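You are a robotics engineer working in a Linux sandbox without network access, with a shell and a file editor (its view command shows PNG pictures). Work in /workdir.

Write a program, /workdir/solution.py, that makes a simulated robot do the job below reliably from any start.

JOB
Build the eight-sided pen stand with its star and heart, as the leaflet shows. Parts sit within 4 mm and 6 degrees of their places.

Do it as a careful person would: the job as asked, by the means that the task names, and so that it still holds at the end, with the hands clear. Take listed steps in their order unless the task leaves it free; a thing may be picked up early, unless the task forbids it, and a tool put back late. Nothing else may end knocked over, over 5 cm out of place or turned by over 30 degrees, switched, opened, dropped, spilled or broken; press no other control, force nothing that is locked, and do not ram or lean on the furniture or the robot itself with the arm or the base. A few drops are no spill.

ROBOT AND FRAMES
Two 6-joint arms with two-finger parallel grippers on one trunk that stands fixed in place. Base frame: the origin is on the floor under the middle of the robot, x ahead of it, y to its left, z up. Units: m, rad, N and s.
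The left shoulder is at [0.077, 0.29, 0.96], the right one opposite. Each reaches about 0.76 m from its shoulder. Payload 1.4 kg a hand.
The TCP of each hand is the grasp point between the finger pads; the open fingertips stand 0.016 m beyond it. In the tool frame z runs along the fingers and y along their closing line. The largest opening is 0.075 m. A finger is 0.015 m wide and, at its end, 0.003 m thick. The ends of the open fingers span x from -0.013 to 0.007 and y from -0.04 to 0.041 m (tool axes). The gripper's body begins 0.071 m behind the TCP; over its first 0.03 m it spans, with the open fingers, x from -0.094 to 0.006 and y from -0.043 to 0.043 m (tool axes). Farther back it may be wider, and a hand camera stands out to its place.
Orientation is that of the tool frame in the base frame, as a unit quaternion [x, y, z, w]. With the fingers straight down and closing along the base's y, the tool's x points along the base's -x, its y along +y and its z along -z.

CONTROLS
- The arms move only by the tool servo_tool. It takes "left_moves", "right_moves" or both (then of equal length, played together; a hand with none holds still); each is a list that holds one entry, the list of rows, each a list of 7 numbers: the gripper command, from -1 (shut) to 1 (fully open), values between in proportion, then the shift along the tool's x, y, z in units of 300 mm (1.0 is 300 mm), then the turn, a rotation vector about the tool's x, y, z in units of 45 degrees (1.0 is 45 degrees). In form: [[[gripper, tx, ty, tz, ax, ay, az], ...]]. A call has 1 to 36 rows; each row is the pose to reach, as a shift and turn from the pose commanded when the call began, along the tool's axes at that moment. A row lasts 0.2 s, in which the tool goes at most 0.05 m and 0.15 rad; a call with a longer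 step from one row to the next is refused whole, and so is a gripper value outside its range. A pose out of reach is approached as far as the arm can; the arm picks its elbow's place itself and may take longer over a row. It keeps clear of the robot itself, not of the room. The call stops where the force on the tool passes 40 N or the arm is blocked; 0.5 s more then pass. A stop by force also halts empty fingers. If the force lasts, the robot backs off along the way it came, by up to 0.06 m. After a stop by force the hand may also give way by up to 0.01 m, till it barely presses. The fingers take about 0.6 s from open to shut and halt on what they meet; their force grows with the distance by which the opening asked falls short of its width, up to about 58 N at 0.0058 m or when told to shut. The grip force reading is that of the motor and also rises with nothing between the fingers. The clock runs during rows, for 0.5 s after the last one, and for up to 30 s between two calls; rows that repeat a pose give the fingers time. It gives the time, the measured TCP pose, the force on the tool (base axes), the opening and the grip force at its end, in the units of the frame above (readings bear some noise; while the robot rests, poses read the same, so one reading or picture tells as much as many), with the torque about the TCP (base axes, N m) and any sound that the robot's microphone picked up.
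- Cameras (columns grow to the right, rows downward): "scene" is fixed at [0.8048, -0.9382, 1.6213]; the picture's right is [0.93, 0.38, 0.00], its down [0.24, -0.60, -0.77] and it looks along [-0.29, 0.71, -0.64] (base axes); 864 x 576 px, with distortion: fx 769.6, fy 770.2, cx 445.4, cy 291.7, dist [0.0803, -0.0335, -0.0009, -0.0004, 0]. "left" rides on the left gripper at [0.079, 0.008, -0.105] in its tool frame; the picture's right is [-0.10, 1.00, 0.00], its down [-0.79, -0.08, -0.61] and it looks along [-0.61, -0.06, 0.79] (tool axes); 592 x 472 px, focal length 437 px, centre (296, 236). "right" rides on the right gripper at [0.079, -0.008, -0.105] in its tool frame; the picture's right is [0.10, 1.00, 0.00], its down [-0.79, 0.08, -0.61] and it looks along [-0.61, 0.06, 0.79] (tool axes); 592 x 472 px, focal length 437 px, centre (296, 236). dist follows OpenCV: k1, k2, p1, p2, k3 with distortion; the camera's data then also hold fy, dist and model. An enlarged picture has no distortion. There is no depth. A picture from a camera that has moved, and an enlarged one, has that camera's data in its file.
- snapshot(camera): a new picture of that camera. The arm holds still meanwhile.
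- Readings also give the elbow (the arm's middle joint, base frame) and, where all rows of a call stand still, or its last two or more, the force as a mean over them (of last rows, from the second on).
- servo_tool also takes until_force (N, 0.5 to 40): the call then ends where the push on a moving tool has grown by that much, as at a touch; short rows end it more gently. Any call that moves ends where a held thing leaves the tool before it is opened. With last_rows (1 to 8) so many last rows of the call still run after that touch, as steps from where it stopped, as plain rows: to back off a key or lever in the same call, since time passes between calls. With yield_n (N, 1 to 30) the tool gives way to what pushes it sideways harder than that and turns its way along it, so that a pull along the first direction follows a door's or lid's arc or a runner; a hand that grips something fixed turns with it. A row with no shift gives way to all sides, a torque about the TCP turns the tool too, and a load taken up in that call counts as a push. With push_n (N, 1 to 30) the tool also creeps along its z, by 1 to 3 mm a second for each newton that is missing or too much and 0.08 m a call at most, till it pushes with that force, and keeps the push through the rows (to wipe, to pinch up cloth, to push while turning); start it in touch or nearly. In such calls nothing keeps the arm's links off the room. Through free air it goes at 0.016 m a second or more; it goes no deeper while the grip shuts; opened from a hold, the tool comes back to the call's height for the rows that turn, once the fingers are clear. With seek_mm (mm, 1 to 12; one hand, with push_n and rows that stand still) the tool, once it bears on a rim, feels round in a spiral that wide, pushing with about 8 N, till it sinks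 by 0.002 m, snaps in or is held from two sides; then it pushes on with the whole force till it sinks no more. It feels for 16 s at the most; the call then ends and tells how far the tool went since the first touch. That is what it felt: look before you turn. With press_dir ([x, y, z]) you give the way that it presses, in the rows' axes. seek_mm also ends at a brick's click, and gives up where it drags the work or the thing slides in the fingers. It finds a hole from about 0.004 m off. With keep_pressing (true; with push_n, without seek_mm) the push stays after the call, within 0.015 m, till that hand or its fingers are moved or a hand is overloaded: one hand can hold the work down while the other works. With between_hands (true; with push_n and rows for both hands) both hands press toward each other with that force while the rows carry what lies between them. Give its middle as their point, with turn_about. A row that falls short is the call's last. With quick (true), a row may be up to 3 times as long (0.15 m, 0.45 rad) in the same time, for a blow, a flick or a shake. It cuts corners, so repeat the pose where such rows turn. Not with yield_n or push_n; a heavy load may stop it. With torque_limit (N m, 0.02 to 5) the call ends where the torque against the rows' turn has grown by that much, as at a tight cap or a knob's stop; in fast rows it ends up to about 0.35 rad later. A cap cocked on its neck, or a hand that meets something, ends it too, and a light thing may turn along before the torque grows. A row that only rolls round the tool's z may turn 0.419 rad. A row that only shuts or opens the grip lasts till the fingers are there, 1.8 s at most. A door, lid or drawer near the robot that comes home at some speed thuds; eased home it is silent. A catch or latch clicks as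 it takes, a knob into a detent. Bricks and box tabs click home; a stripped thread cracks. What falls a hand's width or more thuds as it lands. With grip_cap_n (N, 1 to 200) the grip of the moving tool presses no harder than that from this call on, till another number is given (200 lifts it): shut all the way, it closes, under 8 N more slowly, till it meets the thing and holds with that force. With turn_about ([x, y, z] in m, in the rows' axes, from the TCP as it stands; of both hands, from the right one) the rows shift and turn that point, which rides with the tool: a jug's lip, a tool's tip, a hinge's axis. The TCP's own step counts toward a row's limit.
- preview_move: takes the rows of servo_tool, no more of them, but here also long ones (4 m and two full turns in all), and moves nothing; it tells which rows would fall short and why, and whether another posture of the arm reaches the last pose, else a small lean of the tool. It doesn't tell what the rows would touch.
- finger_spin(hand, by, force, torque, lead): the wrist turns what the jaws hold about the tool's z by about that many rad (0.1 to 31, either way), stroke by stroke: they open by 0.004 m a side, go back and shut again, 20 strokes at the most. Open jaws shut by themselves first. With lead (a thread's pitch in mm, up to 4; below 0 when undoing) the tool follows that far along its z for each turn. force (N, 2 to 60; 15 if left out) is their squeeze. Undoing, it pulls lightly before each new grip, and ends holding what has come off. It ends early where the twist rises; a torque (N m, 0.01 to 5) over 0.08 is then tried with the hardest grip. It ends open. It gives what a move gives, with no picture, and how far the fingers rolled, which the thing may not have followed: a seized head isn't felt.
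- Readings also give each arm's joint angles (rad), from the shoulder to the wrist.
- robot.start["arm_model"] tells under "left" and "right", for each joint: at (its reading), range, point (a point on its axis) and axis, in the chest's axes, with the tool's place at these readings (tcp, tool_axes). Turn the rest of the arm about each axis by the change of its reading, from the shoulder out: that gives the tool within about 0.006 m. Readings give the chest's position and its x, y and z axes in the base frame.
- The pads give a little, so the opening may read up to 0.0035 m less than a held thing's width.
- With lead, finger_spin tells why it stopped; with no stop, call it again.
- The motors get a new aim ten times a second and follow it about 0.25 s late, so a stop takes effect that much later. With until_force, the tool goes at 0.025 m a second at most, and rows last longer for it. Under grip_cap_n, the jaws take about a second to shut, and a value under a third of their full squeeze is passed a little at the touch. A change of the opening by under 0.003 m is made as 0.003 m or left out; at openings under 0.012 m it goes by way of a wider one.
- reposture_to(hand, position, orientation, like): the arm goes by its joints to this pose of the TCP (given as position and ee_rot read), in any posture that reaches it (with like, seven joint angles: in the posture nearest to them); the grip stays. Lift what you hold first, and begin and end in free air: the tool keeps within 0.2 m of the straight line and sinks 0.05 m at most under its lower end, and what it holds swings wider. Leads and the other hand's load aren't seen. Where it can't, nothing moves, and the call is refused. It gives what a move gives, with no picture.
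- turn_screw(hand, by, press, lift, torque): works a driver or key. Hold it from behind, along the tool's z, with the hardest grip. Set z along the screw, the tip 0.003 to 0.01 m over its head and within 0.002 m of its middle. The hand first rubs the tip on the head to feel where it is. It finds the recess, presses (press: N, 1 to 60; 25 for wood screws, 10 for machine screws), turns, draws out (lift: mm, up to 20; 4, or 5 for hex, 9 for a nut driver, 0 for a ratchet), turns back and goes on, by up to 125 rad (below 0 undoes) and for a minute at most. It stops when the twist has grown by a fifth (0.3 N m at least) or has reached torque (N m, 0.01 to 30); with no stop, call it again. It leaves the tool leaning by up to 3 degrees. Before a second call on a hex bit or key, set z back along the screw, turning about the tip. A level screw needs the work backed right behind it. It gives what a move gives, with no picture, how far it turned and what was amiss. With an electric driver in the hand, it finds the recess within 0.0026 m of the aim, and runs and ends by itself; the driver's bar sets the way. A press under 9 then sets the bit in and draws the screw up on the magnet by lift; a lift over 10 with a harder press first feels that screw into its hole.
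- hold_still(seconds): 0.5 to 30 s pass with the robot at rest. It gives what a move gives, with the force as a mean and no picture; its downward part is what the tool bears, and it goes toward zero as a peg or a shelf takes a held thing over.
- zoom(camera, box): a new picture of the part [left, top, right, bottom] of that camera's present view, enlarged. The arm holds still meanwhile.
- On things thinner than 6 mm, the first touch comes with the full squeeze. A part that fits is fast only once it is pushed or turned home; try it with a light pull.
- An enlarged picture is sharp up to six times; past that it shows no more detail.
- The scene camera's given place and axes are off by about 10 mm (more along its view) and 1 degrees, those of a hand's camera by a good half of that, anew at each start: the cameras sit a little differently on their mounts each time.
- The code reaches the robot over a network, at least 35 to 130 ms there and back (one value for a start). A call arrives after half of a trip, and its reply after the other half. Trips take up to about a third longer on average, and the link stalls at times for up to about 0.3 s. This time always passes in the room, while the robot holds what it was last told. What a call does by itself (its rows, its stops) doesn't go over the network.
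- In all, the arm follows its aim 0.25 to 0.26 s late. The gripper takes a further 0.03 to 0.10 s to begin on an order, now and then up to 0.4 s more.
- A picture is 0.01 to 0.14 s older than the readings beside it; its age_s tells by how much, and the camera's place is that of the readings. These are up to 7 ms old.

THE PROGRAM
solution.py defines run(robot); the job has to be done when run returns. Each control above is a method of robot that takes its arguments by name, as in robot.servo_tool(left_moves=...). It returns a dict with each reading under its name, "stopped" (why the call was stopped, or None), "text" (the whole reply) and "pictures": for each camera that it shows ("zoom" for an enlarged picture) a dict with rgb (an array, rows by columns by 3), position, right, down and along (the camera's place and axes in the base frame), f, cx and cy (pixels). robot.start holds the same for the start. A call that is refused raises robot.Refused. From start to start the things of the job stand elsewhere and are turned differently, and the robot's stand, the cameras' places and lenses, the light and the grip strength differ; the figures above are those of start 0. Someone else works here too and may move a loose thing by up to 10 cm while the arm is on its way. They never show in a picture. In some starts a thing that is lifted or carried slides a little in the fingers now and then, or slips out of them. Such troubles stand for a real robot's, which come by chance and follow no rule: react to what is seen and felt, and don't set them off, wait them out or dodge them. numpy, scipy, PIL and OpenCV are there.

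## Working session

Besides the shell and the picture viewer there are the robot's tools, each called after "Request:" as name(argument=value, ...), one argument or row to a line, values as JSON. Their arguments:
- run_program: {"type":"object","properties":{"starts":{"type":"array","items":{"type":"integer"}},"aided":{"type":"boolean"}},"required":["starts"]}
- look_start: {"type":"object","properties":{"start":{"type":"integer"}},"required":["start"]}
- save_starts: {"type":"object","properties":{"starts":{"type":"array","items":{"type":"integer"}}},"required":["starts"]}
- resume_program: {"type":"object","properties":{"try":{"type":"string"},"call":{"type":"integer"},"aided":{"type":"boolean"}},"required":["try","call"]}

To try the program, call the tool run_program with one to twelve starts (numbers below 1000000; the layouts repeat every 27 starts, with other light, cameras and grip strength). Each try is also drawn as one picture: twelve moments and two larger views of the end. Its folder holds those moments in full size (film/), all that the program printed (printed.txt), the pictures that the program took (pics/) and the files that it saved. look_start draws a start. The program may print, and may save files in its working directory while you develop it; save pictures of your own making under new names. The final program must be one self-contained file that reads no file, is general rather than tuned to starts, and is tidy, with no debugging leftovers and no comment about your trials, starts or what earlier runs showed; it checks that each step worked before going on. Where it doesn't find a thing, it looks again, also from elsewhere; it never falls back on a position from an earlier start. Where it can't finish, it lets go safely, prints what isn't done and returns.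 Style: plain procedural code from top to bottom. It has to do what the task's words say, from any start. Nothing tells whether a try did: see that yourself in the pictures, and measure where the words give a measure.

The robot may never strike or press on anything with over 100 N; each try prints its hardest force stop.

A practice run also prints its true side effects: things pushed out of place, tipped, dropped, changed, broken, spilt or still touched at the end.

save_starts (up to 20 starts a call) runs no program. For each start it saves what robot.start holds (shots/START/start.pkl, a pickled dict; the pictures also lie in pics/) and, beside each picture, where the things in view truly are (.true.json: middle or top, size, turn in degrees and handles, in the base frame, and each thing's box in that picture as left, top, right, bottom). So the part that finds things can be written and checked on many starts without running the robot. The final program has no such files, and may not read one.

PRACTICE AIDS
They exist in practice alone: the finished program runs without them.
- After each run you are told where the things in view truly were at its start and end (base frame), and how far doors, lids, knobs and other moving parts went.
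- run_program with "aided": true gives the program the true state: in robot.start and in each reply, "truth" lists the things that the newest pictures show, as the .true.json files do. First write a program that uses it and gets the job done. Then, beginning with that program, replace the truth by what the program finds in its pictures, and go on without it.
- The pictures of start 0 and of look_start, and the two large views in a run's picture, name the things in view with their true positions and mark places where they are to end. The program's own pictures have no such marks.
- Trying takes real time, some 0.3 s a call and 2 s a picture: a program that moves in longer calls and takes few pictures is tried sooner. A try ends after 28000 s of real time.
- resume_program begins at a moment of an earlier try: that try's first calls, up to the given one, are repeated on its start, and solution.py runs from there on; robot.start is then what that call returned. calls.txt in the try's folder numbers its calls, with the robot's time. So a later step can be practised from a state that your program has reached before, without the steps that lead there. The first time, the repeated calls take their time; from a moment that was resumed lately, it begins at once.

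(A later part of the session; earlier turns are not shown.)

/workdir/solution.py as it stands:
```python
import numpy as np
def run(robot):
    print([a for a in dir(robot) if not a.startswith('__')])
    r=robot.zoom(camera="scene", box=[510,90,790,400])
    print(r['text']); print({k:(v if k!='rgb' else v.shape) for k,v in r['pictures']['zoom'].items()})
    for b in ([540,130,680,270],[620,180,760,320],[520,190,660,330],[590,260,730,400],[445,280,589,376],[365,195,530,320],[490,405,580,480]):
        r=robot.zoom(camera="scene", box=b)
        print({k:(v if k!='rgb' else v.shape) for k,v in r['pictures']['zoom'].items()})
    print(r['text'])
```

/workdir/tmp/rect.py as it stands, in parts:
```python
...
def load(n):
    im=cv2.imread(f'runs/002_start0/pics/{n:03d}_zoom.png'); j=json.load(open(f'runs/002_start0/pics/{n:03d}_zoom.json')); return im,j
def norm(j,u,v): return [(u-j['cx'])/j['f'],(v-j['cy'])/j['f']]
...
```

View /workdir/tmp/leaflet.png

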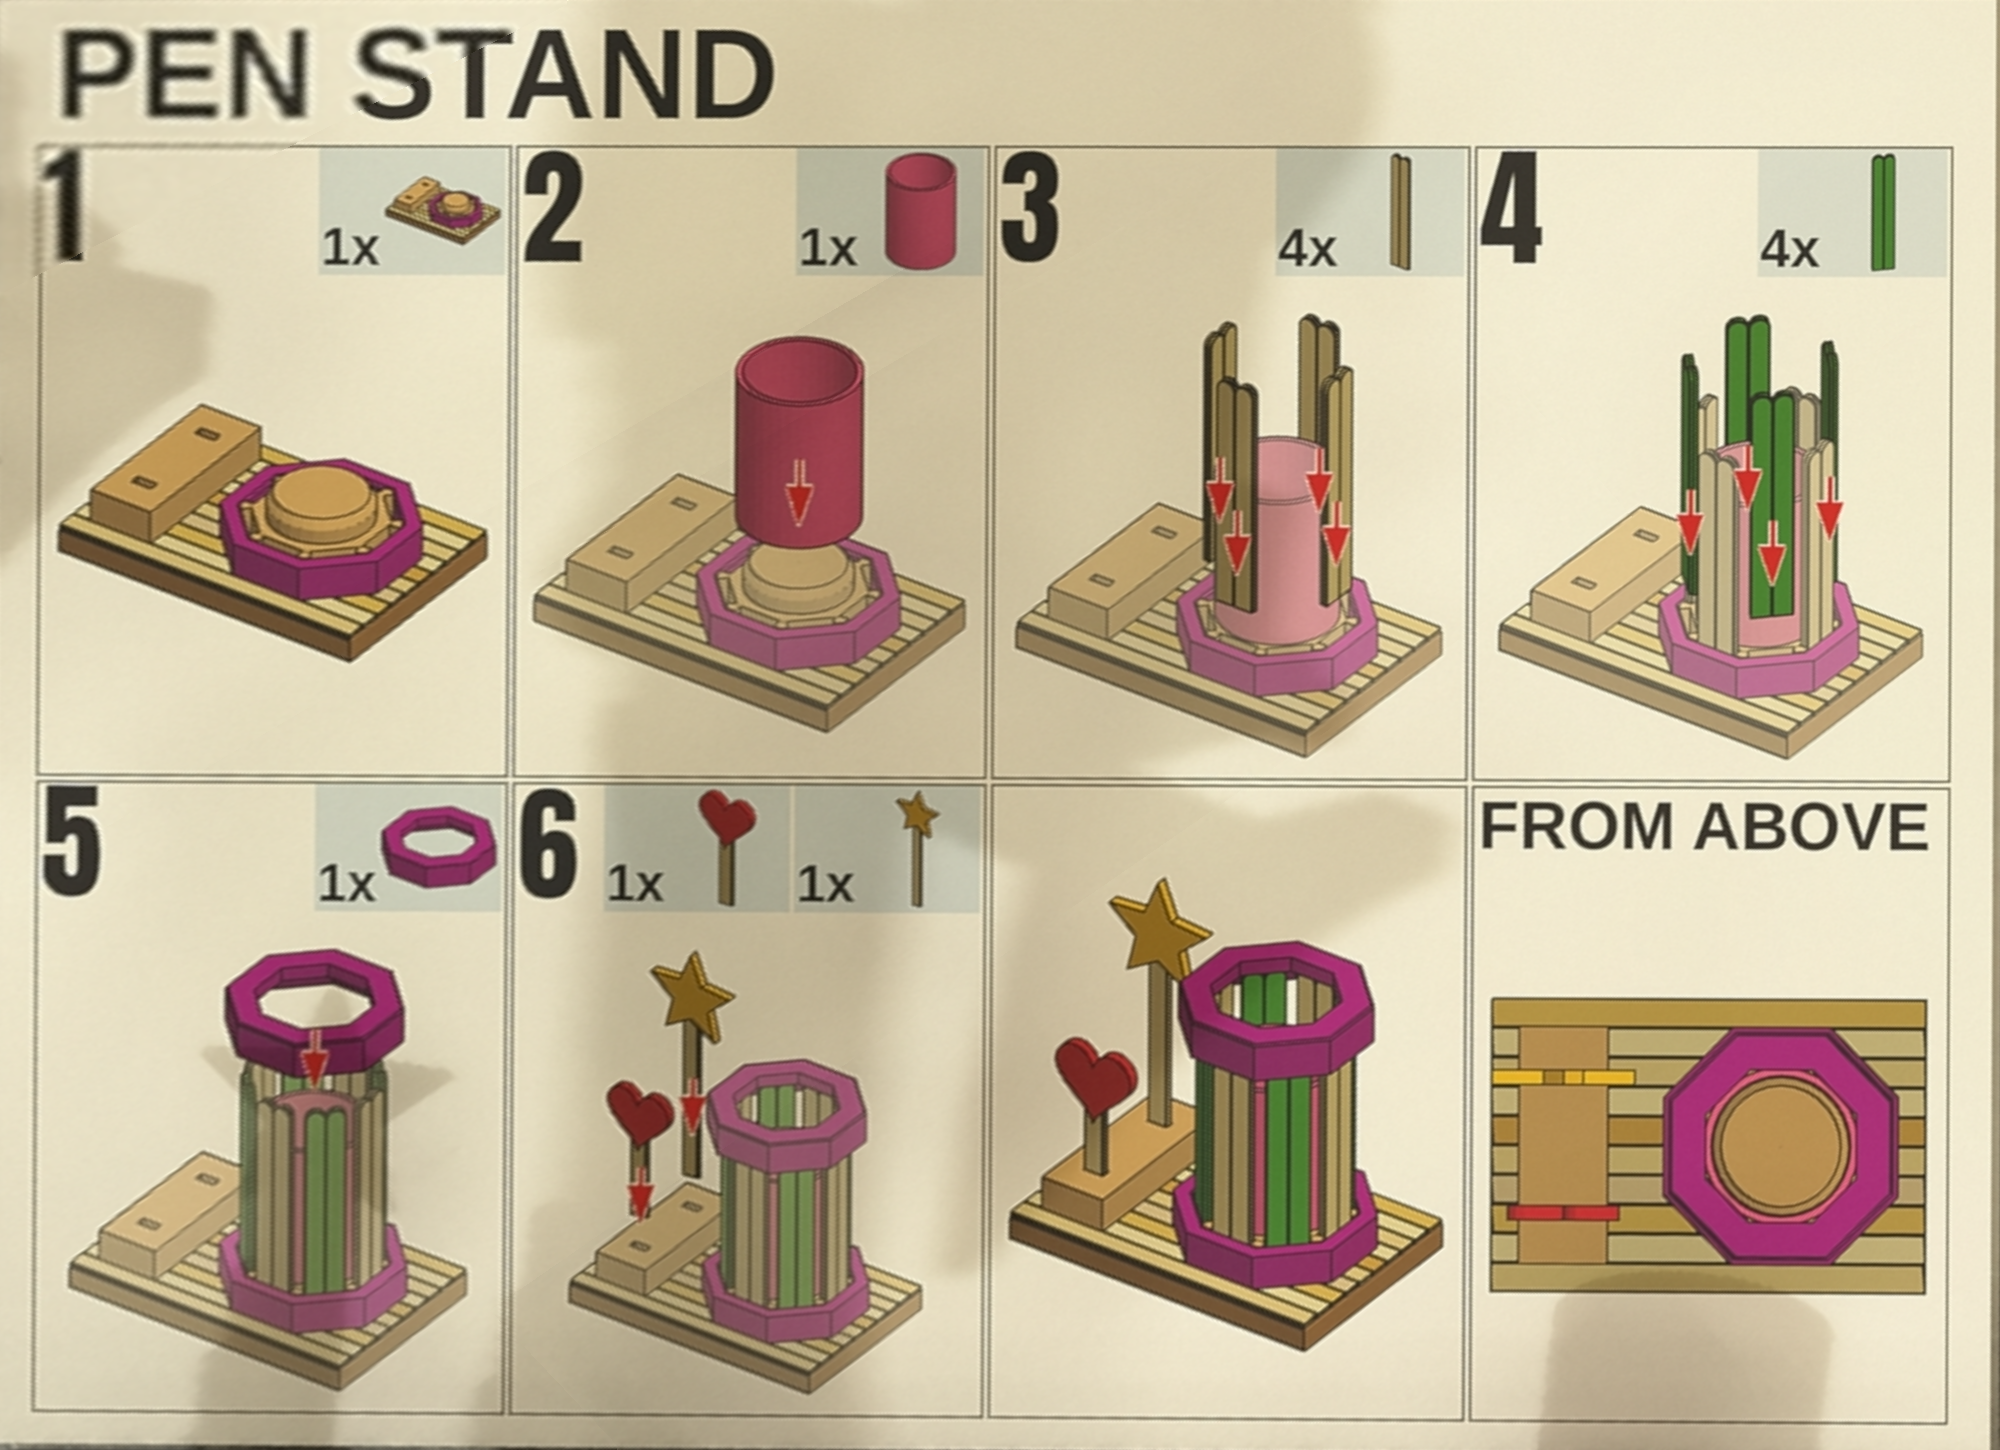

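```bash
cd /workdir; python3 - <<'E'
import pickle,numpy as np
for i in range(20):
    d=pickle.load(open(f'shots/{i}/start.pkl','rb'))
    print(i,[(c,p['f'],p['cx'],p['cy'],p.get('dist'),p['rgb'].shape) for c,p in d['pictures'].items() if c!='scene'], d['right_ee_rot'], d['right_joint angles'])
E
mkdir -p dev; cat > dev/kin.py <<'E'
import numpy as np
from scipy.spatial.transform import Rotation as Rot
def T(R=np.eye(3),p=(0,0,0)):
    M=np.eye(4); M[:3,:3]=R; M[:3,3]=p; return M
def rv(v): return Rot.from_rotvec(v).as_matrix()
def pose_of(r,h): return T(Rot.from_quat(r[h+'_ee_rot']).as_matrix(), r[h+'_position'])
def fk(m,q,chest=np.array([0,0,0.96])):
    M=np.eye(4)
    for j in range(7):
        a=np.array(m['axis'][j]); n=np.linalg.norm(a)
        if n<0.5: continue
        R=rv(a/n*(q[j]-m['at'][j])); p=np.array(m['point'][j])
        M=M@T(R,p-R@p)
    A=np.array(m['tool_axes']).T
    u,_,vt=np.linalg.svd(A)
    return T(p=chest)@M@T(u@vt,m['tcp'])
E
python3 - <<'E'
import pickle,numpy as np,sys
sys.path.insert(0,'/workdir/dev')
from kin import *
np.set_printoptions(precision=4,suppress=True)
for i in (0,2,11,5):
    d=pickle.load(open(f'/workdir/shots/{i}/start.pkl','rb'))
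    for h in('left','right'):
        m=d['arm_model'][h]
        print(i,h,fk(m,[0,0,0,0,0,np.pi/2,0])[:3].ravel())
        print(fk(m,m['at'])[:3].ravel()-pose_of(d,h)[:3].ravel())
d=pickle.load(open(f'/workdir/shots/0/start.pkl','rb'))
m=d['arm_model']['right']
q0=[0,0,0,np.pi/2,np.pi/2,np.pi/2,0]
M=np.eye(4)
for j in range(7):
    a=np.array(m['axis'][j]); n=np.linalg.norm(a)
    if n<0.5: continue
    p=np.array(m['point'][j])
    print(j,M[:3,:3]@a,M[:3,:3]@p+M[:3,3])
    R=rv(a/n*(q0[j]-m['at'][j])); M=M@T(R,p-R@p)
print(fk(m,q0))
E
```

```text
0 [('right', 437.1, 296.0, 236.0, None, (472, 592, 3)), ('left', 437.1, 296.0, 236.0, None, (472, 592, 3))] [0.0, 1.0, 0.008, 0.004] [0.473, 0.155, 0.0, 1.688, 1.285, 1.56, 0.473]
1 [('right', 437.1, 296.0, 236.0, None, (472, 592, 3)), ('left', 437.1, 296.0, 236.0, None, (472, 592, 3))] [-0.001, 1.0, 0.008, 0.015] [0.74, 0.25, 0.0, 1.396, 1.464, 1.58, 0.738]
2 [('right', 437.1, 296.0, 236.0, None, (472, 592, 3)), ('left', 437.1, 296.0, 236.0, None, (472, 592, 3))] [0.002, 1.0, -0.009, -0.008] [-0.44, 0.098, 0.0, 1.768, 1.283, 1.593, -0.435]
3 [('right', 437.1, 296.0, 236.0, None, (472, 592, 3)), ('left', 437.1, 296.0, 236.0, None, (472, 592, 3))] [-0.002, 1.0, 0.009, 0.0] [0.723, 0.195, 0.0, 1.524, 1.412, 1.559, 0.717]
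4 [('right', 437.1, 296.0, 236.0, None, (472, 592, 3)), ('left', 437.1, 296.0, 236.0, None, (472, 592, 3))] [-0.002, 1.0, 0.003, 0.009] [0.728, 0.206, 0.0, 1.543, 1.377, 1.578, 0.724]
5 [('right', 437.1, 296.0, 236.0, None, (472, 592, 3)), ('left', 437.1, 296.0, 236.0, None, (472, 592, 3))] [-0.002, 1.0, 0.007, 0.003] [0.546, 0.272, 0.0, 1.545, 1.314, 1.56, 0.541]
6 [('right', 437.1, 296.0, 236.0, None, (472, 592, 3)), ('left', 437.1, 296.0, 236.0, None, (472, 592, 3))] [0.001, 1.0, 0.007, 0.002] [0.49, 0.183, 0.0, 1.656, 1.293, 1.56, 0.49]
7 [('right', 437.1, 296.0, 236.0, None, (472, 592, 3)), ('left', 437.1, 296.0, 236.0, None, (472, 592, 3))] [-0.001, 1.0, 0.003, 0.007] [0.778, 0.311, 0.0, 1.494, 1.323, 1.576, 0.777]
8 [('right', 437.1, 296.0, 236.0, None, (472, 592, 3)), ('left', 437.1, 296.0, 236.0, None, (472, 592, 3))] [-0.001, 1.0, 0.004, 0.016] [0.506, 0.211, 0.0, 1.602, 1.297, 1.578, 0.504]
9 [('right', 437.1, 296.0, 236.0, None, (472, 592, 3)), ('left', 437.1, 296.0, 236.0, None, (472, 592, 3))] [-0.003, 1.0, -0.003, 0.005] [0.585, 0.34, 0.0, 1.454, 1.342, 1.581, 0.578]
10 [('right', 437.1, 296.0, 236.0, None, (472, 592, 3)), ('left', 437.1, 296.0, 236.0, None, (472, 592, 3))] [-0.003, 1.0, 0.007, -0.002] [0.806, 0.367, 0.0, 1.419, 1.347, 1.559, 0.801]
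11 [('right', 437.1, 296.0, 236.0, None, (472, 592, 3)), ('left', 437.1, 296.0, 236.0, None, (472, 592, 3))] [0.004, 1.0, -0.007, 0.002] [-0.6, 0.079, 0.0, 1.632, 1.421, 1.581, -0.593]
12 [('right', 437.1, 296.0, 236.0, None, (472, 592, 3)), ('left', 437.1, 296.0, 236.0, None, (472, 592, 3))] [0.0, 1.0, 0.009, 0.003] [0.48, 0.166, 0.0, 1.674, 1.286, 1.559, 0.48]
13 [('right', 437.1, 296.0, 236.0, None, (472, 592, 3)), ('left', 437.1, 296.0, 236.0, None, (472, 592, 3))] [-0.003, 1.0, 0.009, 0.005] [0.543, 0.267, 0.0, 1.55, 1.307, 1.562, 0.538]
14 [('right', 437.1, 296.0, 236.0, None, (472, 592, 3)), ('left', 437.1, 296.0, 236.0, None, (472, 592, 3))] [-0.002, 1.0, 0.008, 0.015] [0.74, 0.25, 0.0, 1.393, 1.468, 1.58, 0.737]
15 [('right', 437.1, 296.0, 236.0, None, (472, 592, 3)), ('left', 437.1, 296.0, 236.0, None, (472, 592, 3))] [-0.002, 1.0, 0.008, 0.001] [0.515, 0.22, 0.0, 1.613, 1.3, 1.559, 0.51]
16 [('right', 437.1, 296.0, 236.0, None, (472, 592, 3)), ('left', 437.1, 296.0, 236.0, None, (472, 592, 3))] [0.0, 1.0, 0.007, 0.002] [0.483, 0.175, 0.0, 1.667, 1.292, 1.56, 0.483]
17 [('right', 437.1, 296.0, 236.0, None, (472, 592, 3)), ('left', 437.1, 296.0, 236.0, None, (472, 592, 3))] [-0.003, 1.0, 0.007, 0.001] [0.592, 0.356, 0.0, 1.433, 1.344, 1.56, 0.586]
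18 [('right', 437.1, 296.0, 236.0, None, (472, 592, 3)), ('left', 437.1, 296.0, 236.0, None, (472, 592, 3))] [0.002, 1.0, -0.007, -0.006] [-0.506, 0.091, 0.0, 1.78, 1.274, 1.59, -0.504]
19 [('right', 437.1, 296.0, 236.0, None, (472, 592, 3)), ('left', 437.1, 296.0, 236.0, None, (472, 592, 3))] [-0.001, 1.0, 0.01, 0.002] [0.585, 0.347, 0.0, 1.447, 1.335, 1.557, 0.583]
0 left [ 1.      0.     -0.0001  0.0639 -0.      1.      0.      0.3     0.0001
 -0.      1.      1.7093]
[-0.     -0.0019 -0.      0.0001 -0.0018  0.      0.0014  0.0002  0.0001
  0.0014 -0.      0.    ]
0 right [ 1.     -0.     -0.0001  0.0641  0.      1.      0.     -0.3     0.0001
 -0.      1.      1.7092]
[-0.     -0.0004 -0.001  -0.0002 -0.0005  0.     -0.0004  0.0002  0.001
 -0.0004 -0.      0.    ]
2 left [ 1.      0.0001 -0.      0.0639 -0.0001  1.      0.      0.3001  0.
 -0.      1.      1.7092]
[-0.      0.0007 -0.0005  0.      0.0006 -0.      0.0001  0.0001  0.0005
  0.0002 -0.      0.0001]
2 right [ 1.      0.0001  0.0001  0.0639 -0.0001  1.      0.0001 -0.3    -0.0001
 -0.0001  1.      1.7093]
[-0.      0.0008  0.0009  0.      0.0007  0.      0.0005  0.0002 -0.0009
  0.0004 -0.     -0.0001]
11 left [ 1.     -0.      0.      0.064   0.      1.     -0.0001  0.2999 -0.
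  0.0001  1.      1.7094]
[-0.     -0.0012 -0.0008  0.     -0.0011  0.      0.0014  0.      0.0009
  0.0014 -0.     -0.0001]
11 right [ 1.     -0.0002  0.0001  0.064   0.0002  1.     -0.0001 -0.3001 -0.0001
  0.0001  1.      1.7094]
[-0.     -0.0005 -0.0014  0.0002 -0.0005 -0.     -0.0007  0.      0.0014
 -0.0007  0.     -0.0001]
5 left [ 1.      0.0001 -0.      0.064  -0.0001  1.      0.0001  0.3     0.
 -0.0001  1.      1.7093]
[-0.     -0.0005 -0.0018 -0.0001 -0.0005  0.      0.0005  0.0001  0.0018
  0.0004 -0.     -0.0001]
5 right [ 1.     -0.     -0.0001  0.064   0.      1.      0.     -0.3     0.0001
 -0.      1.      1.7094]
[-0.     -0.0004 -0.0014 -0.0001 -0.0005 -0.      0.      0.0001  0.0013
  0.0001 -0.      0.0001]
0 [0. 0. 1.] [ 0.06   -0.3    -0.0409]
1 [0.0001 1.     0.    ] [ 0.08 -0.3   0.  ]
3 [0.0001 1.     0.    ] [ 0.08  -0.3    0.264]
4 [0.0001 1.     0.    ] [ 0.325 -0.3    0.324]
5 [-1.  0. -0.] [ 0.3645 -0.3     0.25  ]
6 [ 0.0001  0.     -1.    ] [ 0.325  -0.3     0.2147]
[[-1.      0.0001  0.0001  0.281 ]
 [ 0.0001  1.      0.     -0.3   ]
 [-0.0001  0.     -1.      1.0437]
 [ 0.      0.      0.      1.    ]]
```

```bash
cd /workdir; cat > dev/base0.py <<'E'
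import numpy as np, pickle, time
from scipy.spatial.transform import Rotation as Rot
np.set_printoptions(precision=4,suppress=True,linewidth=200)
def T(R=np.eye(3),p=(0,0,0)):
    M=np.eye(4); M[:3,:3]=R; M[:3,3]=p; return M
def rv(v): return Rot.from_rotvec(v).as_matrix()
def logR(R): return Rot.from_matrix(R).as_rotvec()
def pose_of(r,h): return T(Rot.from_quat(r[h+'_ee_rot']).as_matrix(), r[h+'_position'])
DOWN=np.diag([-1.,1,-1])
def hand_R(az,tilt=0,roll=0):
    return rv([0,0,np.radians(az)])@rv([0,-np.radians(tilt),0])@DOWN@rv([0,0,np.radians(roll)])
S={}
LOG=[]
def init(robot):
    S['robot']=robot; S['r']=robot.start
    S['cmd']={h:pose_of(robot.start,h) for h in('left','right')}
    S['grip']={'left':1.,'right':1.}
def keep(r,tag=''):
    if 'right_position' in r: S['r']=r
    LOG.append((tag,{k:v for k,v in r.items()},{h:S['cmd'][h].copy() for h in S['cmd']}))
    return r
def save(): pickle.dump(LOG,open('log.pkl','wb'))
def goto(h,M,grip=None,step=0.03,astep=0.12,hold=0,tag='',**kw):
    if grip is not None: S['grip'][h]=grip
    C=S['cmd'][h]
    D=np.linalg.inv(C)@M; w=logR(D[:3,:3])
    n=max(1,int(np.ceil(max(np.linalg.norm(D[:3,3])/step,np.linalg.norm(w)/astep))))
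    assert n+hold<=36
    rows=[[S['grip'][h],*(D[:3,3]*min(1,k/n)/0.3),*(w*min(1,k/n)/(np.pi/4))] for k in range(1,n+1+hold)]
    r=S['robot'].servo_tool(**{h+'_moves':[[list(map(float,x)) for x in rows]]},**kw)
    S['cmd'][h]=M.copy()
    if r['stopped']: print('STOPPED',r['stopped'])
    return keep(r,tag)
def err(h):
    P=pose_of(S['r'],h); C=S['cmd'][h]
    return (P[:3,3]-C[:3,3])*1000, np.degrees(logR(P[:3,:3]@C[:3,:3].T))
E
cat dev/base0.py > solution.py; cat >> solution.py <<'E'
def run(robot):
    init(robot)
    r=robot.preview_move(right_moves=[[[1,0,0,0,0,0,0]]]); print(r)
    r=robot.preview_move(right_moves=[[[1,-1.5,0,0,0,0,0]]]); print(r)
    h='right'
    t=time.time()
    r=goto(h,T(hand_R(20),[0.40,-0.19,0.97])); print(r['text']); print(r.keys(), r.get('pictures',{}).keys(), time.time()-t)
    print(err(h))
    M=T(hand_R(25),[0.485,-0.14,0.88])
    r=goto(h,M); print(err(h))
    t=time.time()
    r=keep(robot.snapshot(camera='right'),'snap'); print(r['text'], time.time()-t)
    r=keep(robot.zoom(camera='right',box=[150,10,446,246]),'zoom'); print(r['text'], time.time()-t)
    for ax in range(3):
        for d in [1,1,1,1,1,1,-1,-1,-1,-1,-1,-1]:
            M[ax,3]+=d*0.001
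            r=goto(h,M); print(ax,d,M[:3,3],r['right_position'],err(h),r['right_joint angles'],r['right_ft_force'])
    save()
E
```

```text
(no output)
```

Request:
run_program(
  starts=[12],
  aided=true,
)

```text
start 12: the program ran to its end; ended at 31 s after 42 calls; force stops 0; side effects: none; picture: runs/003_start12/film.png
truly, at the start (base frame, m): pen stand base middle [0.467, -0.109, 0.76], turned -135.0 degrees; card liner middle [0.583, -0.016, 0.776], turned 145.0 degrees; eight-sided rim middle [0.723, -0.273, 0.749], turned -109.0 degrees; card star middle [0.45, 0.111, 0.814], turned -42.0 degrees; card heart middle [0.493, 0.069, 0.784], turned -42.0 degrees; plain stave middle [0.325, -0.032, 0.803], turned -42.0 degrees; green stave middle [0.356, 0.003, 0.803], turned -42.0 degrees; plain stave middle [0.396, -0.033, 0.803], turned -42.0 degrees; green stave middle [0.365, -0.068, 0.803], turned -42.0 degrees; plain stave middle [0.427, 0.001, 0.803], turned -42.0 degrees; green stave middle [0.387, 0.037, 0.803], turned -42.0 degrees; plain stave middle [0.418, 0.071, 0.803], turned -42.0 degrees; green stave middle [0.458, 0.035, 0.803], turned -42.0 degrees; stave holder middle [0.405, 0.017, 0.75], turned -42.0 degrees; pen stand leaflet middle [0.723, 0.098, 0.873], turned -50.0 degrees
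truly, at the end (base frame, m): pen stand base middle [0.467, -0.109, 0.76], turned -135.0 degrees; card liner middle [0.583, -0.016, 0.776], turned 145.0 degrees; eight-sided rim middle [0.723, -0.273, 0.749], turned -109.0 degrees; card star middle [0.45, 0.111, 0.814], turned -42.0 degrees; card heart middle [0.493, 0.069, 0.784], turned -42.0 degrees; plain stave middle [0.325, -0.032, 0.803], turned -42.0 degrees; green stave middle [0.356, 0.003, 0.803], turned -42.0 degrees; plain stave middle [0.396, -0.033, 0.803], turned -42.0 degrees; green stave middle [0.365, -0.068, 0.803], turned -42.0 degrees; plain stave middle [0.427, 0.001, 0.803], turned -42.0 degrees; green stave middle [0.387, 0.037, 0.803], turned -42.0 degrees; plain stave middle [0.418, 0.071, 0.803], turned -42.0 degrees; green stave middle [0.458, 0.035, 0.803], turned -42.0 degrees; stave holder middle [0.405, 0.017, 0.75], turned -42.0 degrees; pen stand leaflet middle [0.723, 0.098, 0.873], turned -50.0 degrees; ridge beam middle [0.761, -0.455, 0.753], turned -48.0 degrees
3, -2.4]), array([ 0.0749,  0.7207, -0.2903])) [0.367, 1.056, 0.0, 0.646, 1.45, 1.564, -0.065] [4.0, 1.9, 0.7]
1 -1 [ 0.485 -0.14   0.88 ] [0.4832, -0.1396, 0.8751] (array([-1.8,  0.4, -4.9]), array([ 0.0005,  1.0563, -0.2903])) [0.367, 1.058, 0.0, 0.656, 1.447, 1.564, -0.065] [3.7, 1.5, 1.6]
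2 1 [ 0.485 -0.14   0.881] [0.4815, -0.1404, 0.874] (array([-3.5, -0.4, -7. ]), array([-0.2353,  1.5907, -0.2903])) [0.367, 1.056, 0.0, 0.665, 1.447, 1.564, -0.065] [-1.7, 0.1, -0.8]
2 1 [ 0.485 -0.14   0.882] [0.4818, -0.1403, 0.8742] (array([-3.2, -0.3, -7.8]), array([-0.0987,  1.5037, -0.2903])) [0.367, 1.054, 0.0, 0.667, 1.445, 1.564, -0.065] [1.3, -0.3, -0.6]
2 1 [ 0.485 -0.14   0.883] [0.4823, -0.14, 0.8748] (array([-2.7,  0. , -8.2]), array([-0.0491,  1.28  , -0.2903])) [0.367, 1.054, 0.0, 0.663, 1.447, 1.564, -0.065] [-0.4, 0.0, -1.0]
2 1 [ 0.485 -0.14   0.884] [0.4822, -0.1399, 0.875] (array([-2.8,  0.1, -9. ]), array([-0.0491,  1.28  , -0.2903])) [0.367, 1.054, 0.0, 0.663, 1.447, 1.564, -0.065] [-0.5, 0.1, -1.1]
2 1 [ 0.485 -0.14   0.885] [0.4836, -0.1398, 0.8775] (array([-1.4,  0.2, -7.5]), array([ 0.0253,  0.9444, -0.2903])) [0.365, 1.052, 0.0, 0.653, 1.45, 1.564, -0.066] [-2.0, -0.7, -2.0]
2 1 [ 0.485 -0.14   0.886] [0.4832, -0.1395, 0.8778] (array([-1.8,  0.5, -8.2]), array([ 0.0253,  0.9444, -0.2903])) [0.367, 1.052, 0.0, 0.653, 1.45, 1.564, -0.065] [-0.5, 0.1, -0.8]
2 -1 [ 0.485 -0.14   0.885] [0.4846, -0.1389, 0.8795] (array([-0.4,  1.1, -5.5]), array([ 0.2364,  0.5218, -0.2903])) [0.367, 1.052, 0.0, 0.646, 1.452, 1.564, -0.065] [-2.3, -1.0, -1.0]
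2 -1 [ 0.485 -0.14   0.884] [0.4849, -0.1392, 0.8795] (array([-0.1,  0.8, -4.5]), array([ 0.2364,  0.5218, -0.2903])) [0.367, 1.052, 0.0, 0.646, 1.45, 1.564, -0.065] [-1.4, -1.0, -1.1]
2 -1 [ 0.485 -0.14   0.883] [0.4852, -0.1389, 0.8794] (array([ 0.2,  1.1, -3.6]), array([ 0.2612,  0.41  , -0.2903])) [0.365, 1.052, 0.0, 0.646, 1.45, 1.564, -0.065] [0.4, -0.3, -0.1]
2 -1 [ 0.485 -0.14   0.882] [0.4851, -0.1389, 0.8794] (array([ 0.1,  1.1, -2.6]), array([ 0.2612,  0.41  , -0.2903])) [0.365, 1.052, 0.0, 0.644, 1.45, 1.564, -0.065] [-1.0, -0.6, -1.2]
2 -1 [ 0.485 -0.14   0.881] [0.484, -0.1392, 0.8774] (array([-1. ,  0.8, -3.6]), array([ 0.0501,  0.8326, -0.2903])) [0.367, 1.052, 0.0, 0.653, 1.447, 1.564, -0.065] [9.2, 3.8, 1.1]
2 -1 [ 0.485 -0.14   0.88 ] [0.4824, -0.1403, 0.8746] (array([-2.6, -0.3, -5.4]), array([-0.0739,  1.3918, -0.2903])) [0.365, 1.054, 0.0, 0.661, 1.447, 1.564, -0.065] [-0.2, 0.2, -0.5]
```

```bash
cd /workdir; cat runs/003_start12/printed.txt | cut -c1-400; ls runs/003_start12 runs/003_start12/pics | head -40
```

```text
{'stopped': None, 'text': 'every row is in reach', 'every row is in reach': '', 'truth': [{'name': 'pen stand base', 'centre': [0.467, -0.109, 0.76], 'size': [0.156, 0.104, 0.041], 'yaw': -135.0, 'tilt': 0, 'foot_top_z': [0.74, 0.781]}, {'name': 'card liner', 'centre': [0.583, -0.016, 0.776], 'size': [0.056, 0.056, 0.072], 'yaw': 145.0, 'tilt': 0, 'foot_top_z': [0.74, 0.812]}, {'name': 'eight-side
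{'stopped': None, 'text': 'right hand would fall short: row 1 (row 1: joint 4 at its end (1 is at the shoulder); short by 0.315 m and 0.0 rad; no clear posture reaches the last pose from here)', 'right hand would fall short': 'row 1 (row 1: joint 4 at its end (1 is at the shoulder); short by 0.315 m and 0.0 rad; no clear posture reaches the last pose from here)', 'truth': [{'name': 'pen stand base
clock: 1.6
left_position: [0.306, 0.1341, 0.9721]
left_ee_rot: [0.001, 1.0, -0.007, 0.004]
left_ft_force: [0.8, -0.1, 0.1]
left_torque: [0.01, -0.01, 0.0]
left_width: 0.075
left_grasp_force: 0.1
left_joint angles: [0.515, 0.223, 0.0, 1.606, 1.299, 1.562, 0.513]
left_elbow: [0.1281, 0.261, 1.217]
right_position: [0.4002, -0.1877, 0.9724]
right_ee_rot: [-0.171, 0.985, 0.005, 0.006]
right_ft_force: [-0.8, -0.6, -0.2]
right_torque: [0.05, 0.02, -0.04]
right_width: 0.075
right_grasp_force: 0.0
right_joint angles: [0.318, 0.504, 0.0, 1.218, 1.403, 1.564, -0.026]
right_elbow: [0.2, -0.254, 1.1908]
right joints allow a turn about the tool's z of: [2.094, -2.094]
chest position: [-0.0002, -0.0, 0.96]
chest axes: [[1.0, 0.0, 0.0], [0.0, 1.0, 0.0], [0.0, 0.0, 1.0]]
dict_keys(['stopped', 'text', 'clock', 'left_position', 'left_ee_rot', 'left_ft_force', 'left_torque', 'left_width', 'left_grasp_force', 'left_joint angles', 'left_elbow', 'right_position', 'right_ee_rot', 'right_ft_force', 'right_torque', 'right_width', 'right_grasp_force', 'right_joint angles', 'right_elbow', "right joints allow a turn about the tool's z of", 'chest position', 'chest axes', 'tru
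(array([0.2, 2.3, 2.4]), array([ 0.6838, -0.5778, -0.3027]))
(array([ 2. , -0.7,  4.4]), array([ 0.7577, -0.7709, -0.8745]))
taken 0.385861873626709
2.00 times; it has an f, cx and cy of its own 0.6991357803344727
0 1 [ 0.486 -0.14   0.88 ] [0.4883, -0.1403, 0.885] (array([ 2.3, -0.3,  5. ]), array([ 0.6457, -0.7955, -0.7625])) [0.361, 1.03, 0.0, 0.66, 1.433, 1.564, -0.065] [-4.9, -2.1, -0.8]
0 1 [ 0.487 -0.14   0.88 ] [0.4892, -0.14, 0.8843] (array([2.2, 0. , 4.3]), array([ 0.6457, -0.7955, -0.7625])) [0.361, 1.042, 0.0, 0.642, 1.442, 1.564, -0.065] [-7.5, -3.7, -1.2]
0 1 [ 0.488 -0.14   0.88 ] [0.4895, -0.1399, 0.8844] (array([1.5, 0.1, 4.4]), array([ 0.7822, -0.8824, -0.6505])) [0.361, 1.042, 0.0, 0.642, 1.44, 1.564, -0.065] [-4.8, -2.5, -0.9]
0 1 [ 0.489 -0.14   0.88 ] [0.4915, -0.1401, 0.8852] (array([ 2.5, -0.1,  5.2]), array([ 0.807 , -0.9942, -0.6505])) [0.358, 1.054, 0.0, 0.614, 1.452, 1.564, -0.065] [-1.4, 0.3, 0.0]
0 1 [ 0.49 -0.14  0.88] [0.4909, -0.1397, 0.8845] (array([0.9, 0.3, 4.5]), array([ 0.7581, -0.7713, -0.6263])) [0.36, 1.059, 0.0, 0.607, 1.459, 1.564, -0.065] [-4.9, -2.1, -1.3]
0 1 [ 0.491 -0.14   0.88 ] [0.4929, -0.1393, 0.8843] (array([1.9, 0.7, 4.3]), array([ 0.7574, -0.7706, -0.6505])) [0.36, 1.079, 0.0, 0.571, 1.477, 1.564, -0.065] [-8.7, -3.0, -1.6]
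0 -1 [ 0.49 -0.14  0.88] [0.4906, -0.1393, 0.8812] (array([0.6, 0.7, 1.2]), array([ 0.4972, -0.1246, -0.5143])) [0.361, 1.08, 0.0, 0.581, 1.475, 1.564, -0.065] [4.0, 1.2, 0.0]
0 -1 [ 0.489 -0.14   0.88 ] [0.4895, -0.1398, 0.88] (array([0.5, 0.2, 0. ]), array([ 0.2862,  0.2983, -0.6263])) [0.361, 1.082, 0.0, 0.586, 1.477, 1.564, -0.065] [2.9, 0.3, 1.1]
0 -1 [ 0.488 -0.14   0.88 ] [0.4862, -0.1406, 0.876] (array([-1.8, -0.6, -4. ]), array([ 0.0005,  1.057 , -0.6263])) [0.361, 1.084, 0.0, 0.602, 1.475, 1.564, -0.065] [3.3, 2.0, 0.3]
0 -1 [ 0.487 -0.14   0.88 ] [0.4843, -0.1412, 0.8723] (array([-2.7, -1.2, -7.7]), array([-0.2354,  1.5914, -0.5142])) [0.361, 1.079, 0.0, 0.627, 1.464, 1.564, -0.065] [3.6, 1.7, -0.3]
0 -1 [ 0.486 -0.14   0.88 ] [0.4839, -0.1414, 0.8724] (array([-2.1, -1.4, -7.6]), array([-0.1235,  1.6162, -0.5142])) [0.361, 1.073, 0.0, 0.637, 1.457, 1.564, -0.065] [5.2, 2.3, 0.4]
0 -1 [ 0.485 -0.14   0.88 ] [0.4825, -0.1418, 0.8726] (array([-2.5, -1.8, -7.4]), array([-0.1235,  1.6162, -0.5142])) [0.361, 1.059, 0.0, 0.661, 1.447, 1.564, -0.065] [5.4, 1.9, -0.1]
1 1 [ 0.485 -0.139  0.88 ] [0.4821, -0.1414, 0.8727] (array([-2.9, -2.4, -7.3]), array([-0.1235,  1.6162, -0.5142])) [0.363, 1.058, 0.0, 0.665, 1.447, 1.564, -0.065] [5.8, 0.8, 0.5]
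1 1 [ 0.485 -0.138  0.88 ] [0.4813, -0.1407, 0.8728] (array([-3.7, -2.7, -7.2]), array([-0.2354,  1.591 , -0.4023])) [0.365, 1.058, 0.0, 0.667, 1.447, 1.564, -0.065] [-0.6, -0.2, -1.7]
1 1 [ 0.485 -0.137  0.88 ] [0.4823, -0.1394, 0.8727] (array([-2.7, -2.4, -7.3]), array([-0.2105,  1.4789, -0.2903])) [0.367, 1.058, 0.0, 0.665, 1.443, 1.564, -0.065] [3.1, 0.6, 0.3]
1 1 [ 0.485 -0.136  0.88 ] [0.4825, -0.1383, 0.8744] (array([-2.5, -2.3, -5.6]), array([-0.0243,  1.1679, -0.1784])) [0.368, 1.058, 0.0, 0.658, 1.445, 1.564, -0.063] [-6.2, -3.0, -1.4]
1 1 [ 0.485 -0.135  0.88 ] [0.4833, -0.1381, 0.8748] (array([-1.7, -3.1, -5.2]), array([ 0.1372,  0.969 , -0.1784])) [0.368, 1.056, 0.0, 0.658, 1.443, 1.564, -0.065] [-0.4, -0.6, -0.7]
1 1 [ 0.485 -0.134  0.88 ] [0.4875, -0.1358, 0.8812] (array([ 2.5, -1.8,  1.2]), array([ 0.5469, -0.3484, -0.0419])) [0.37, 1.054, 0.0, 0.632, 1.447, 1.564, -0.065] [4.5, 1.6, 1.3]
1 -1 [ 0.485 -0.135  0.88 ] [0.4871, -0.1358, 0.8809] (array([ 2.1, -0.8,  0.9]), array([ 0.5221, -0.2365, -0.0419])) [0.372, 1.056, 0.0, 0.632, 1.449, 1.564, -0.065] [0.2, 0.2, 0.5]
1 -1 [ 0.485 -0.136  0.88 ] [0.4873, -0.1361, 0.8807] (array([ 2.3, -0.1,  0.7]), array([ 0.5221, -0.2365, -0.0419])) [0.37, 1.056, 0.0, 0.63, 1.449, 1.564, -0.065] [0.5, 1.3, 1.1]
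1 -1 [ 0.485 -0.137  0.88 ] [0.4873, -0.1375, 0.8797] (array([ 2.3, -0.5, -0.3]), array([ 0.4721, -0.0127, -0.1784])) [0.368, 1.056, 0.0, 0.634, 1.449, 1.564, -0.065] [0.9, 0.4, 1.5]
1 -1 [ 0.485 -0.138  0.88 ] [0.4865, -0.138, 0.8795] (array([ 1.5,  0. , -0.5]), array([ 0.3108,  0.1863, -0.2903])) [0.367, 1.056, 0.0, 0.637, 1.449, 1.564, -0.065] [7.0, 3.0, 0.8]
1 -1 [ 0.485 -0.139  0.88 ] [0.4847, -0.1387, 0.8776] (array([-0.3,  0.3, -2.4]), array([ 0.0749,  0.7207, -0.2903])) [0.367, 1.056, 0.0, 0.646, 1.45, 1.564, -0.065] [4.0, 1.9, 0.7]
1 -1 [ 0.485 -0.14   0.88 ] [0.4832, -0.1396, 0.8751] (array([-1.8,  0.4, -4.9]), array([ 0.0005,  1.0563, -0.2903])) [0.367, 1.058, 0.0, 0.656, 1.447, 1.564, -0.065] [3.7, 1.5, 1.6]
2 1 [ 0.485 -0.14   0.881] [0.4815, -0.1404, 0.874] (array([-3.5, -0.4, -7. ]), array([-0.2353,  1.5907, -0.2903])) [0.367, 1.056, 0.0, 0.665, 1.447, 1.564, -0.065] [-1.7, 0.1, -0.8]
2 1 [ 0.485 -0.14   0.882] [0.4818, -0.1403, 0.8742] (array([-3.2, -0.3, -7.8]), array([-0.0987,  1.5037, -0.2903])) [0.367, 1.054, 0.0, 0.667, 1.445, 1.564, -0.065] [1.3, -0.3, -0.6]
2 1 [ 0.485 -0.14   0.883] [0.4823, -0.14, 0.8748] (array([-2.7,  0. , -8.2]), array([-0.0491,  1.28  , -0.2903])) [0.367, 1.054, 0.0, 0.663, 1.447, 1.564, -0.065] [-0.4, 0.0, -1.0]
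2 1 [ 0.485 -0.14   0.884] [0.4822, -0.1399, 0.875] (array([-2.8,  0.1, -9. ]), array([-0.0491,  1.28  , -0.2903])) [0.367, 1.054, 0.0, 0.663, 1.447, 1.564, -0.065] [-0.5, 0.1, -1.1]
2 1 [ 0.485 -0.14   0.885] [0.4836, -0.1398, 0.8775] (array([-1.4,  0.2, -7.5]), array([ 0.0253,  0.9444, -0.2903])) [0.365, 1.052, 0.0, 0.653, 1.45, 1.564, -0.066] [-2.0, -0.7, -2.0]
2 1 [ 0.485 -0.14   0.886] [0.4832, -0.1395, 0.8778] (array([-1.8,  0.5, -8.2]), array([ 0.0253,  0.9444, -0.2903])) [0.367, 1.052, 0.0, 0.653, 1.45, 1.564, -0.065] [-0.5, 0.1, -0.8]
2 -1 [ 0.485 -0.14   0.885] [0.4846, -0.1389, 0.8795] (array([-0.4,  1.1, -5.5]), array([ 0.2364,  0.5218, -0.2903])) [0.367, 1.052, 0.0, 0.646, 1.452, 1.564, -0.065] [-2.3, -1.0, -1.0]
2 -1 [ 0.485 -0.14   0.884] [0.4849, -0.1392, 0.8795] (array([-0.1,  0.8, -4.5]), array([ 0.2364,  0.5218, -0.2903])) [0.367, 1.052, 0.0, 0.646, 1.45, 1.564, -0.065] [-1.4, -1.0, -1.1]
2 -1 [ 0.485 -0.14   0.883] [0.4852, -0.1389, 0.8794] (array([ 0.2,  1.1, -3.6]), array([ 0.2612,  0.41  , -0.2903])) [0.365, 1.052, 0.0, 0.646, 1.45, 1.564, -0.065] [0.4, -0.3, -0.1]
2 -1 [ 0.485 -0.14   0.882] [0.4851, -0.1389, 0.8794] (array([ 0.1,  1.1, -2.6]), array([ 0.2612,  0.41  , -0.2903])) [0.365, 1.052, 0.0, 0.644, 1.45, 1.564, -0.065] [-1.0, -0.6, -1.2]
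2 -1 [ 0.485 -0.14   0.881] [0.484, -0.1392, 0.8774] (array([-1. ,  0.8, -3.6]), array([ 0.0501,  0.8326, -0.2903])) [0.367, 1.052, 0.0, 0.653, 1.447, 1.564, -0.065] [9.2, 3.8, 1.1]
2 -1 [ 0.485 -0.14   0.88 ] [0.4824, -0.1403, 0.8746] (array([-2.6, -0.3, -5.4]), array([-0.0739,  1.3918, -0.2903])) [0.365, 1.054, 0.0, 0.661, 1.447, 1.564, -0.065] [-0.2, 0.2, -0.5]
runs/003_start12:
calls.txt
film
film.png
log.pkl
pics
printed.txt
solution.py

runs/003_start12/pics:
000_left.json
000_left.png
000_right.json
000_right.png
000_scene.json
000_scene.png
005_right.json
005_right.png
006_zoom.json
006_zoom.png
```

```bash
cd /workdir; cat >> dev/base0.py <<'E'
SIDE={'right':1,'left':-1}
def Rx(a): c,s=np.cos(a),np.sin(a); return np.array([[1,0,0],[0,c,-s],[0,s,c]])
def Ry(a): c,s=np.cos(a),np.sin(a); return np.array([[c,0,s],[0,1,0],[-s,0,c]])
def Rz(a): c,s=np.cos(a),np.sin(a); return np.array([[c,-s,0],[s,c,0],[0,0,1]])
def fk(h,q):
    s=SIDE[h]
    return (T(Rz(s*q[0]),[0.06,-0.3*s,0.96])@T(Ry(q[1]),[0.02,0,0])@T(Ry(q[2]),[0,0,0.264])@T(Ry(q[3]),[-0.06,0,0.245])
        @T(Rx(-s*(q[4]-np.pi/2))if False else Rx(s*(q[4]-np.pi/2)),[0,0,0.074])@T(Rz(s*q[5]))@T(p=[0.044,0,0.1663]))
def q6(r,h): q=r[h+'_joint angles']; return np.array([q[0],q[1],q[3],q[4],q[5],q[6]])
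def ik(h,M,q0):
    q=np.array(q0,float)
    def e(q):
        F=fk(h,q); return np.r_[F[:3,3]-M[:3,3],0.2*logR(F[:3,:3]@M[:3,:3].T)]
    for it in range(30):
        r=e(q)
        if np.abs(r).max()<1e-7: break
        J=np.array([(e(q+1e-6*d)-r)/1e-6 for d in np.eye(6)]).T
        dq=-np.linalg.solve(J.T@J+1e-8*np.eye(6),J.T@r); q+=dq*min(1,0.3/np.abs(dq).max())
    return q
E
python3 - <<'E'
import sys; sys.path.insert(0,'dev')
from base0 import *
import kin
d=pickle.load(open('shots/0/start.pkl','rb'))
rng=np.random.default_rng(0)
for h in('left','right'):
    for k in range(3):
        q=rng.uniform(-1,1,6)+[0,0,1,0,1.5,0]
        print(np.abs(fk(h,q)-kin.fk(d['arm_model'][h],[q[0],q[1],0,*q[2:]])).max(), (fk(h,q)-kin.fk(d['arm_model'][h],[q[0],q[1],0,*q[2:]]))[:3,3])
L=pickle.load(open('runs/003_start12/log.pkl','rb'))
print(list(L[0][1].keys()))
for tag,r,c in L:
    if 'right_position' not in r: continue
    qc=ik('right',c['right'],q6(r,'right')); qm=ik('right',pose_of(r,'right'),q6(r,'right'))
    print(r['clock'],np.round(qc*1000),np.round((q6(r,'right')-qc)*1000),np.round((qm-q6(r,'right'))*1000))
E
```

```text
9.979372318236202e-05 [ 0.0001 -0.0001  0.0001]
7.93767502100251e-05 [-0.      0.     -0.0001]
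7.824514202642296e-05 [ 0.     -0.0001 -0.    ]
0.00013988239799672675 [-0.0001  0.      0.    ]
0.00013012934039668966 [ 0.  0. -0.]
6.647101332207805e-05 [-0.      0.      0.0001]
['stopped', 'text', 'clock', 'left_position', 'left_ee_rot', 'left_ft_force', 'left_torque', 'left_width', 'left_grasp_force', 'left_joint angles', 'left_elbow', 'right_position', 'right_ee_rot', 'right_ft_force', 'right_torque', 'right_width', 'right_grasp_force', 'right_joint angles', 'right_elbow', "right joints allow a turn about the tool's z of", 'chest position', 'chest axes', 'truth', 'pictures']
1.6 [ 317.  515. 1215. 1412. 1571.  -32.] [  1. -11.   3.  -9.  -7.   6.] [ 0.  1. -1.  3. -1.  0.]
3.2 [ 367. 1035.  674. 1432. 1571.  -70.] [ -7. -14.   7. -10.  -9.   7.] [ 0. -3.  5. -2.  1.  2.]
4.1 [ 366. 1044.  657. 1440. 1571.  -70.] [ -5. -14.   3.  -7.  -7.   5.] [-0.  1. -2.  2.  1.  3.]
4.9 [ 365. 1053.  641. 1448. 1571.  -71.] [ -4. -11.   1.  -6.  -7.   6.] [-0. -2.  4. -3.  1.  3.]
5.7 [ 365. 1062.  623. 1457. 1571.  -72.] [ -4. -20.  19. -17.  -7.   7.] [-1. -4.  7. -4. -0.  0.]
6.5 [ 364. 1072.  604. 1466. 1571.  -72.] [ -6. -18.  10. -14.  -7.   7.] [ 1. -2.  4. -2. -0. -1.]
7.3 [ 363. 1082.  585. 1475. 1571.  -73.] [ -3. -23.  22. -16.  -7.   8.] [-0. -3.  7. -4. -1. -1.]
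8.1 [ 363. 1092.  564. 1485. 1571.  -74.] [ -3. -13.   7.  -8.  -7.   9.] [-1. -2.  2. -3. -1. -1.]
8.9 [ 363. 1082.  585. 1475. 1571.  -73.] [-2. -2. -4.  0. -7.  8.] [-0. -0.  2. -1. -1. -1.]
9.7 [ 364. 1072.  604. 1466. 1571.  -72.] [ -3.  10. -18.  11.  -7.   7.] [-0.  4. -8.  4.  0.  0.]
10.5 [ 365. 1062.  623. 1457. 1571.  -72.] [ -4.  22. -21.  18.  -7.   7.] [ 1. -5.  7. -4.  0.  1.]
11.2 [ 365. 1053.  641. 1448. 1571.  -71.] [ -4.  26. -14.  16.  -7.   6.] [ 1. -0. -0. -0.  1. -0.]
12.0 [ 366. 1044.  657. 1440. 1571.  -70.] [ -5.  29. -20.  17.  -7.   5.] [ 0.  1. -1.  2. -1. -1.]
12.7 [ 367. 1035.  674. 1432. 1571.  -70.] [ -6.  24. -13.  15.  -7.   5.] [ 1.  1.  0.  1. -1. -1.]
13.5 [ 369. 1039.  668. 1435. 1571.  -68.] [-6. 19. -3. 12. -7.  3.] [-0.  0. -0. -1. -1.  0.]
14.2 [ 371. 1042.  661. 1438. 1571.  -66.] [-6. 16.  6.  9. -7.  1.] [ 0. -4.  5. -4.  1.  1.]
15.0 [ 372. 1045.  655. 1441. 1571.  -64.] [-5. 13. 10.  2. -7. -1.] [  0.   5. -10.   6.   1.   1.]
15.8 [ 374. 1049.  648. 1445. 1571.  -62.] [-6.  9. 10.  0. -7. -1.] [ 1. -2.  2. -1. -0. -1.]
16.5 [ 376. 1052.  641. 1448. 1571.  -60.] [-8.  4. 17. -5. -7. -5.] [ 1. -1.  3. -2. -2.  0.]
17.3 [ 378. 1056.  635. 1451. 1571.  -58.] [-8. -2. -3. -4. -7. -7.] [ 1. -1.  2. -2.  0. -0.]
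18.0 [ 376. 1052.  641. 1448. 1571.  -60.] [-4.  4. -9.  1. -7. -5.] [-1. -3.  3. -3. -0.  0.]
18.8 [ 374. 1049.  648. 1445. 1571.  -62.] [ -4.   7. -18.   4.  -7.  -3.] [ 0. -2.  5. -3. -0. -1.]
19.5 [ 372. 1045.  655. 1441. 1571.  -64.] [ -4.  11. -21.   8.  -7.  -1.] [-1.  1. -0. -1. -1. -1.]
20.3 [ 371. 1042.  661. 1438. 1571.  -66.] [ -4.  14. -24.  11.  -7.   1.] [-0.  1. -3.  2.  1.  1.]
21.0 [ 369. 1039.  668. 1435. 1571.  -68.] [ -2.  17. -22.  15.  -7.   3.] [ 0.  4. -7.  4.  1.  1.]
21.8 [ 367. 1035.  674. 1432. 1571.  -70.] [  0.  23. -18.  15.  -7.   5.] [-1. -4.  5. -3.  0. -0.]
22.6 [ 367. 1036.  668. 1437. 1571.  -70.] [ 0. 20. -3. 10. -7.  5.] [-1.  2. -5.  4.  1. -0.]
23.3 [ 367. 1037.  662. 1442. 1571.  -70.] [ 0. 17.  5.  3. -7.  5.] [-2.  2. -5.  3. -1. -1.]
24.1 [ 367. 1038.  656. 1447. 1571.  -70.] [ 0. 16.  7. -0. -7.  5.] [-1. -1.  1. -2. -0. -0.]
24.8 [ 367. 1040.  650. 1452. 1571.  -70.] [ 0. 14. 13. -5. -7.  5.] [-1. -1.  1. -1. -0. -0.]
25.6 [ 367. 1041.  644. 1457. 1571.  -70.] [-2. 11.  9. -7. -7.  4.] [ 1.  3. -4.  3.  0.  0.]
26.4 [ 367. 1042.  637. 1462. 1571.  -70.] [  0.  10.  16. -12.  -7.   5.] [-1.  1. -1.  2.  0.  0.]
27.1 [ 367. 1041.  644. 1457. 1571.  -70.] [ 0. 11.  2. -5. -7.  5.] [-1. -1.  2. -2. -0.  0.]
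27.9 [ 367. 1040.  650. 1452. 1571.  -70.] [ 0. 12. -4. -2. -7.  5.] [-1.  0. -1.  1. -0. -1.]
28.6 [ 367. 1038.  656. 1447. 1571.  -70.] [ -2.  14. -10.   3.  -7.   5.] [ 1. -1.  1. -1. -0. -0.]
29.4 [ 367. 1037.  662. 1442. 1571.  -70.] [ -2.  15. -18.   8.  -7.   5.] [ 1. -2.  4. -2. -0. -0.]
30.1 [ 367. 1036.  668. 1437. 1571.  -70.] [  0.  16. -15.  10.  -7.   5.] [-0.  4. -6.  5.  1.  0.]
31.0 [ 367. 1035.  674. 1432. 1571.  -70.] [ -2.  19. -13.  15.  -7.   5.] [ 0.  3. -3.  3. -1. -1.]
```

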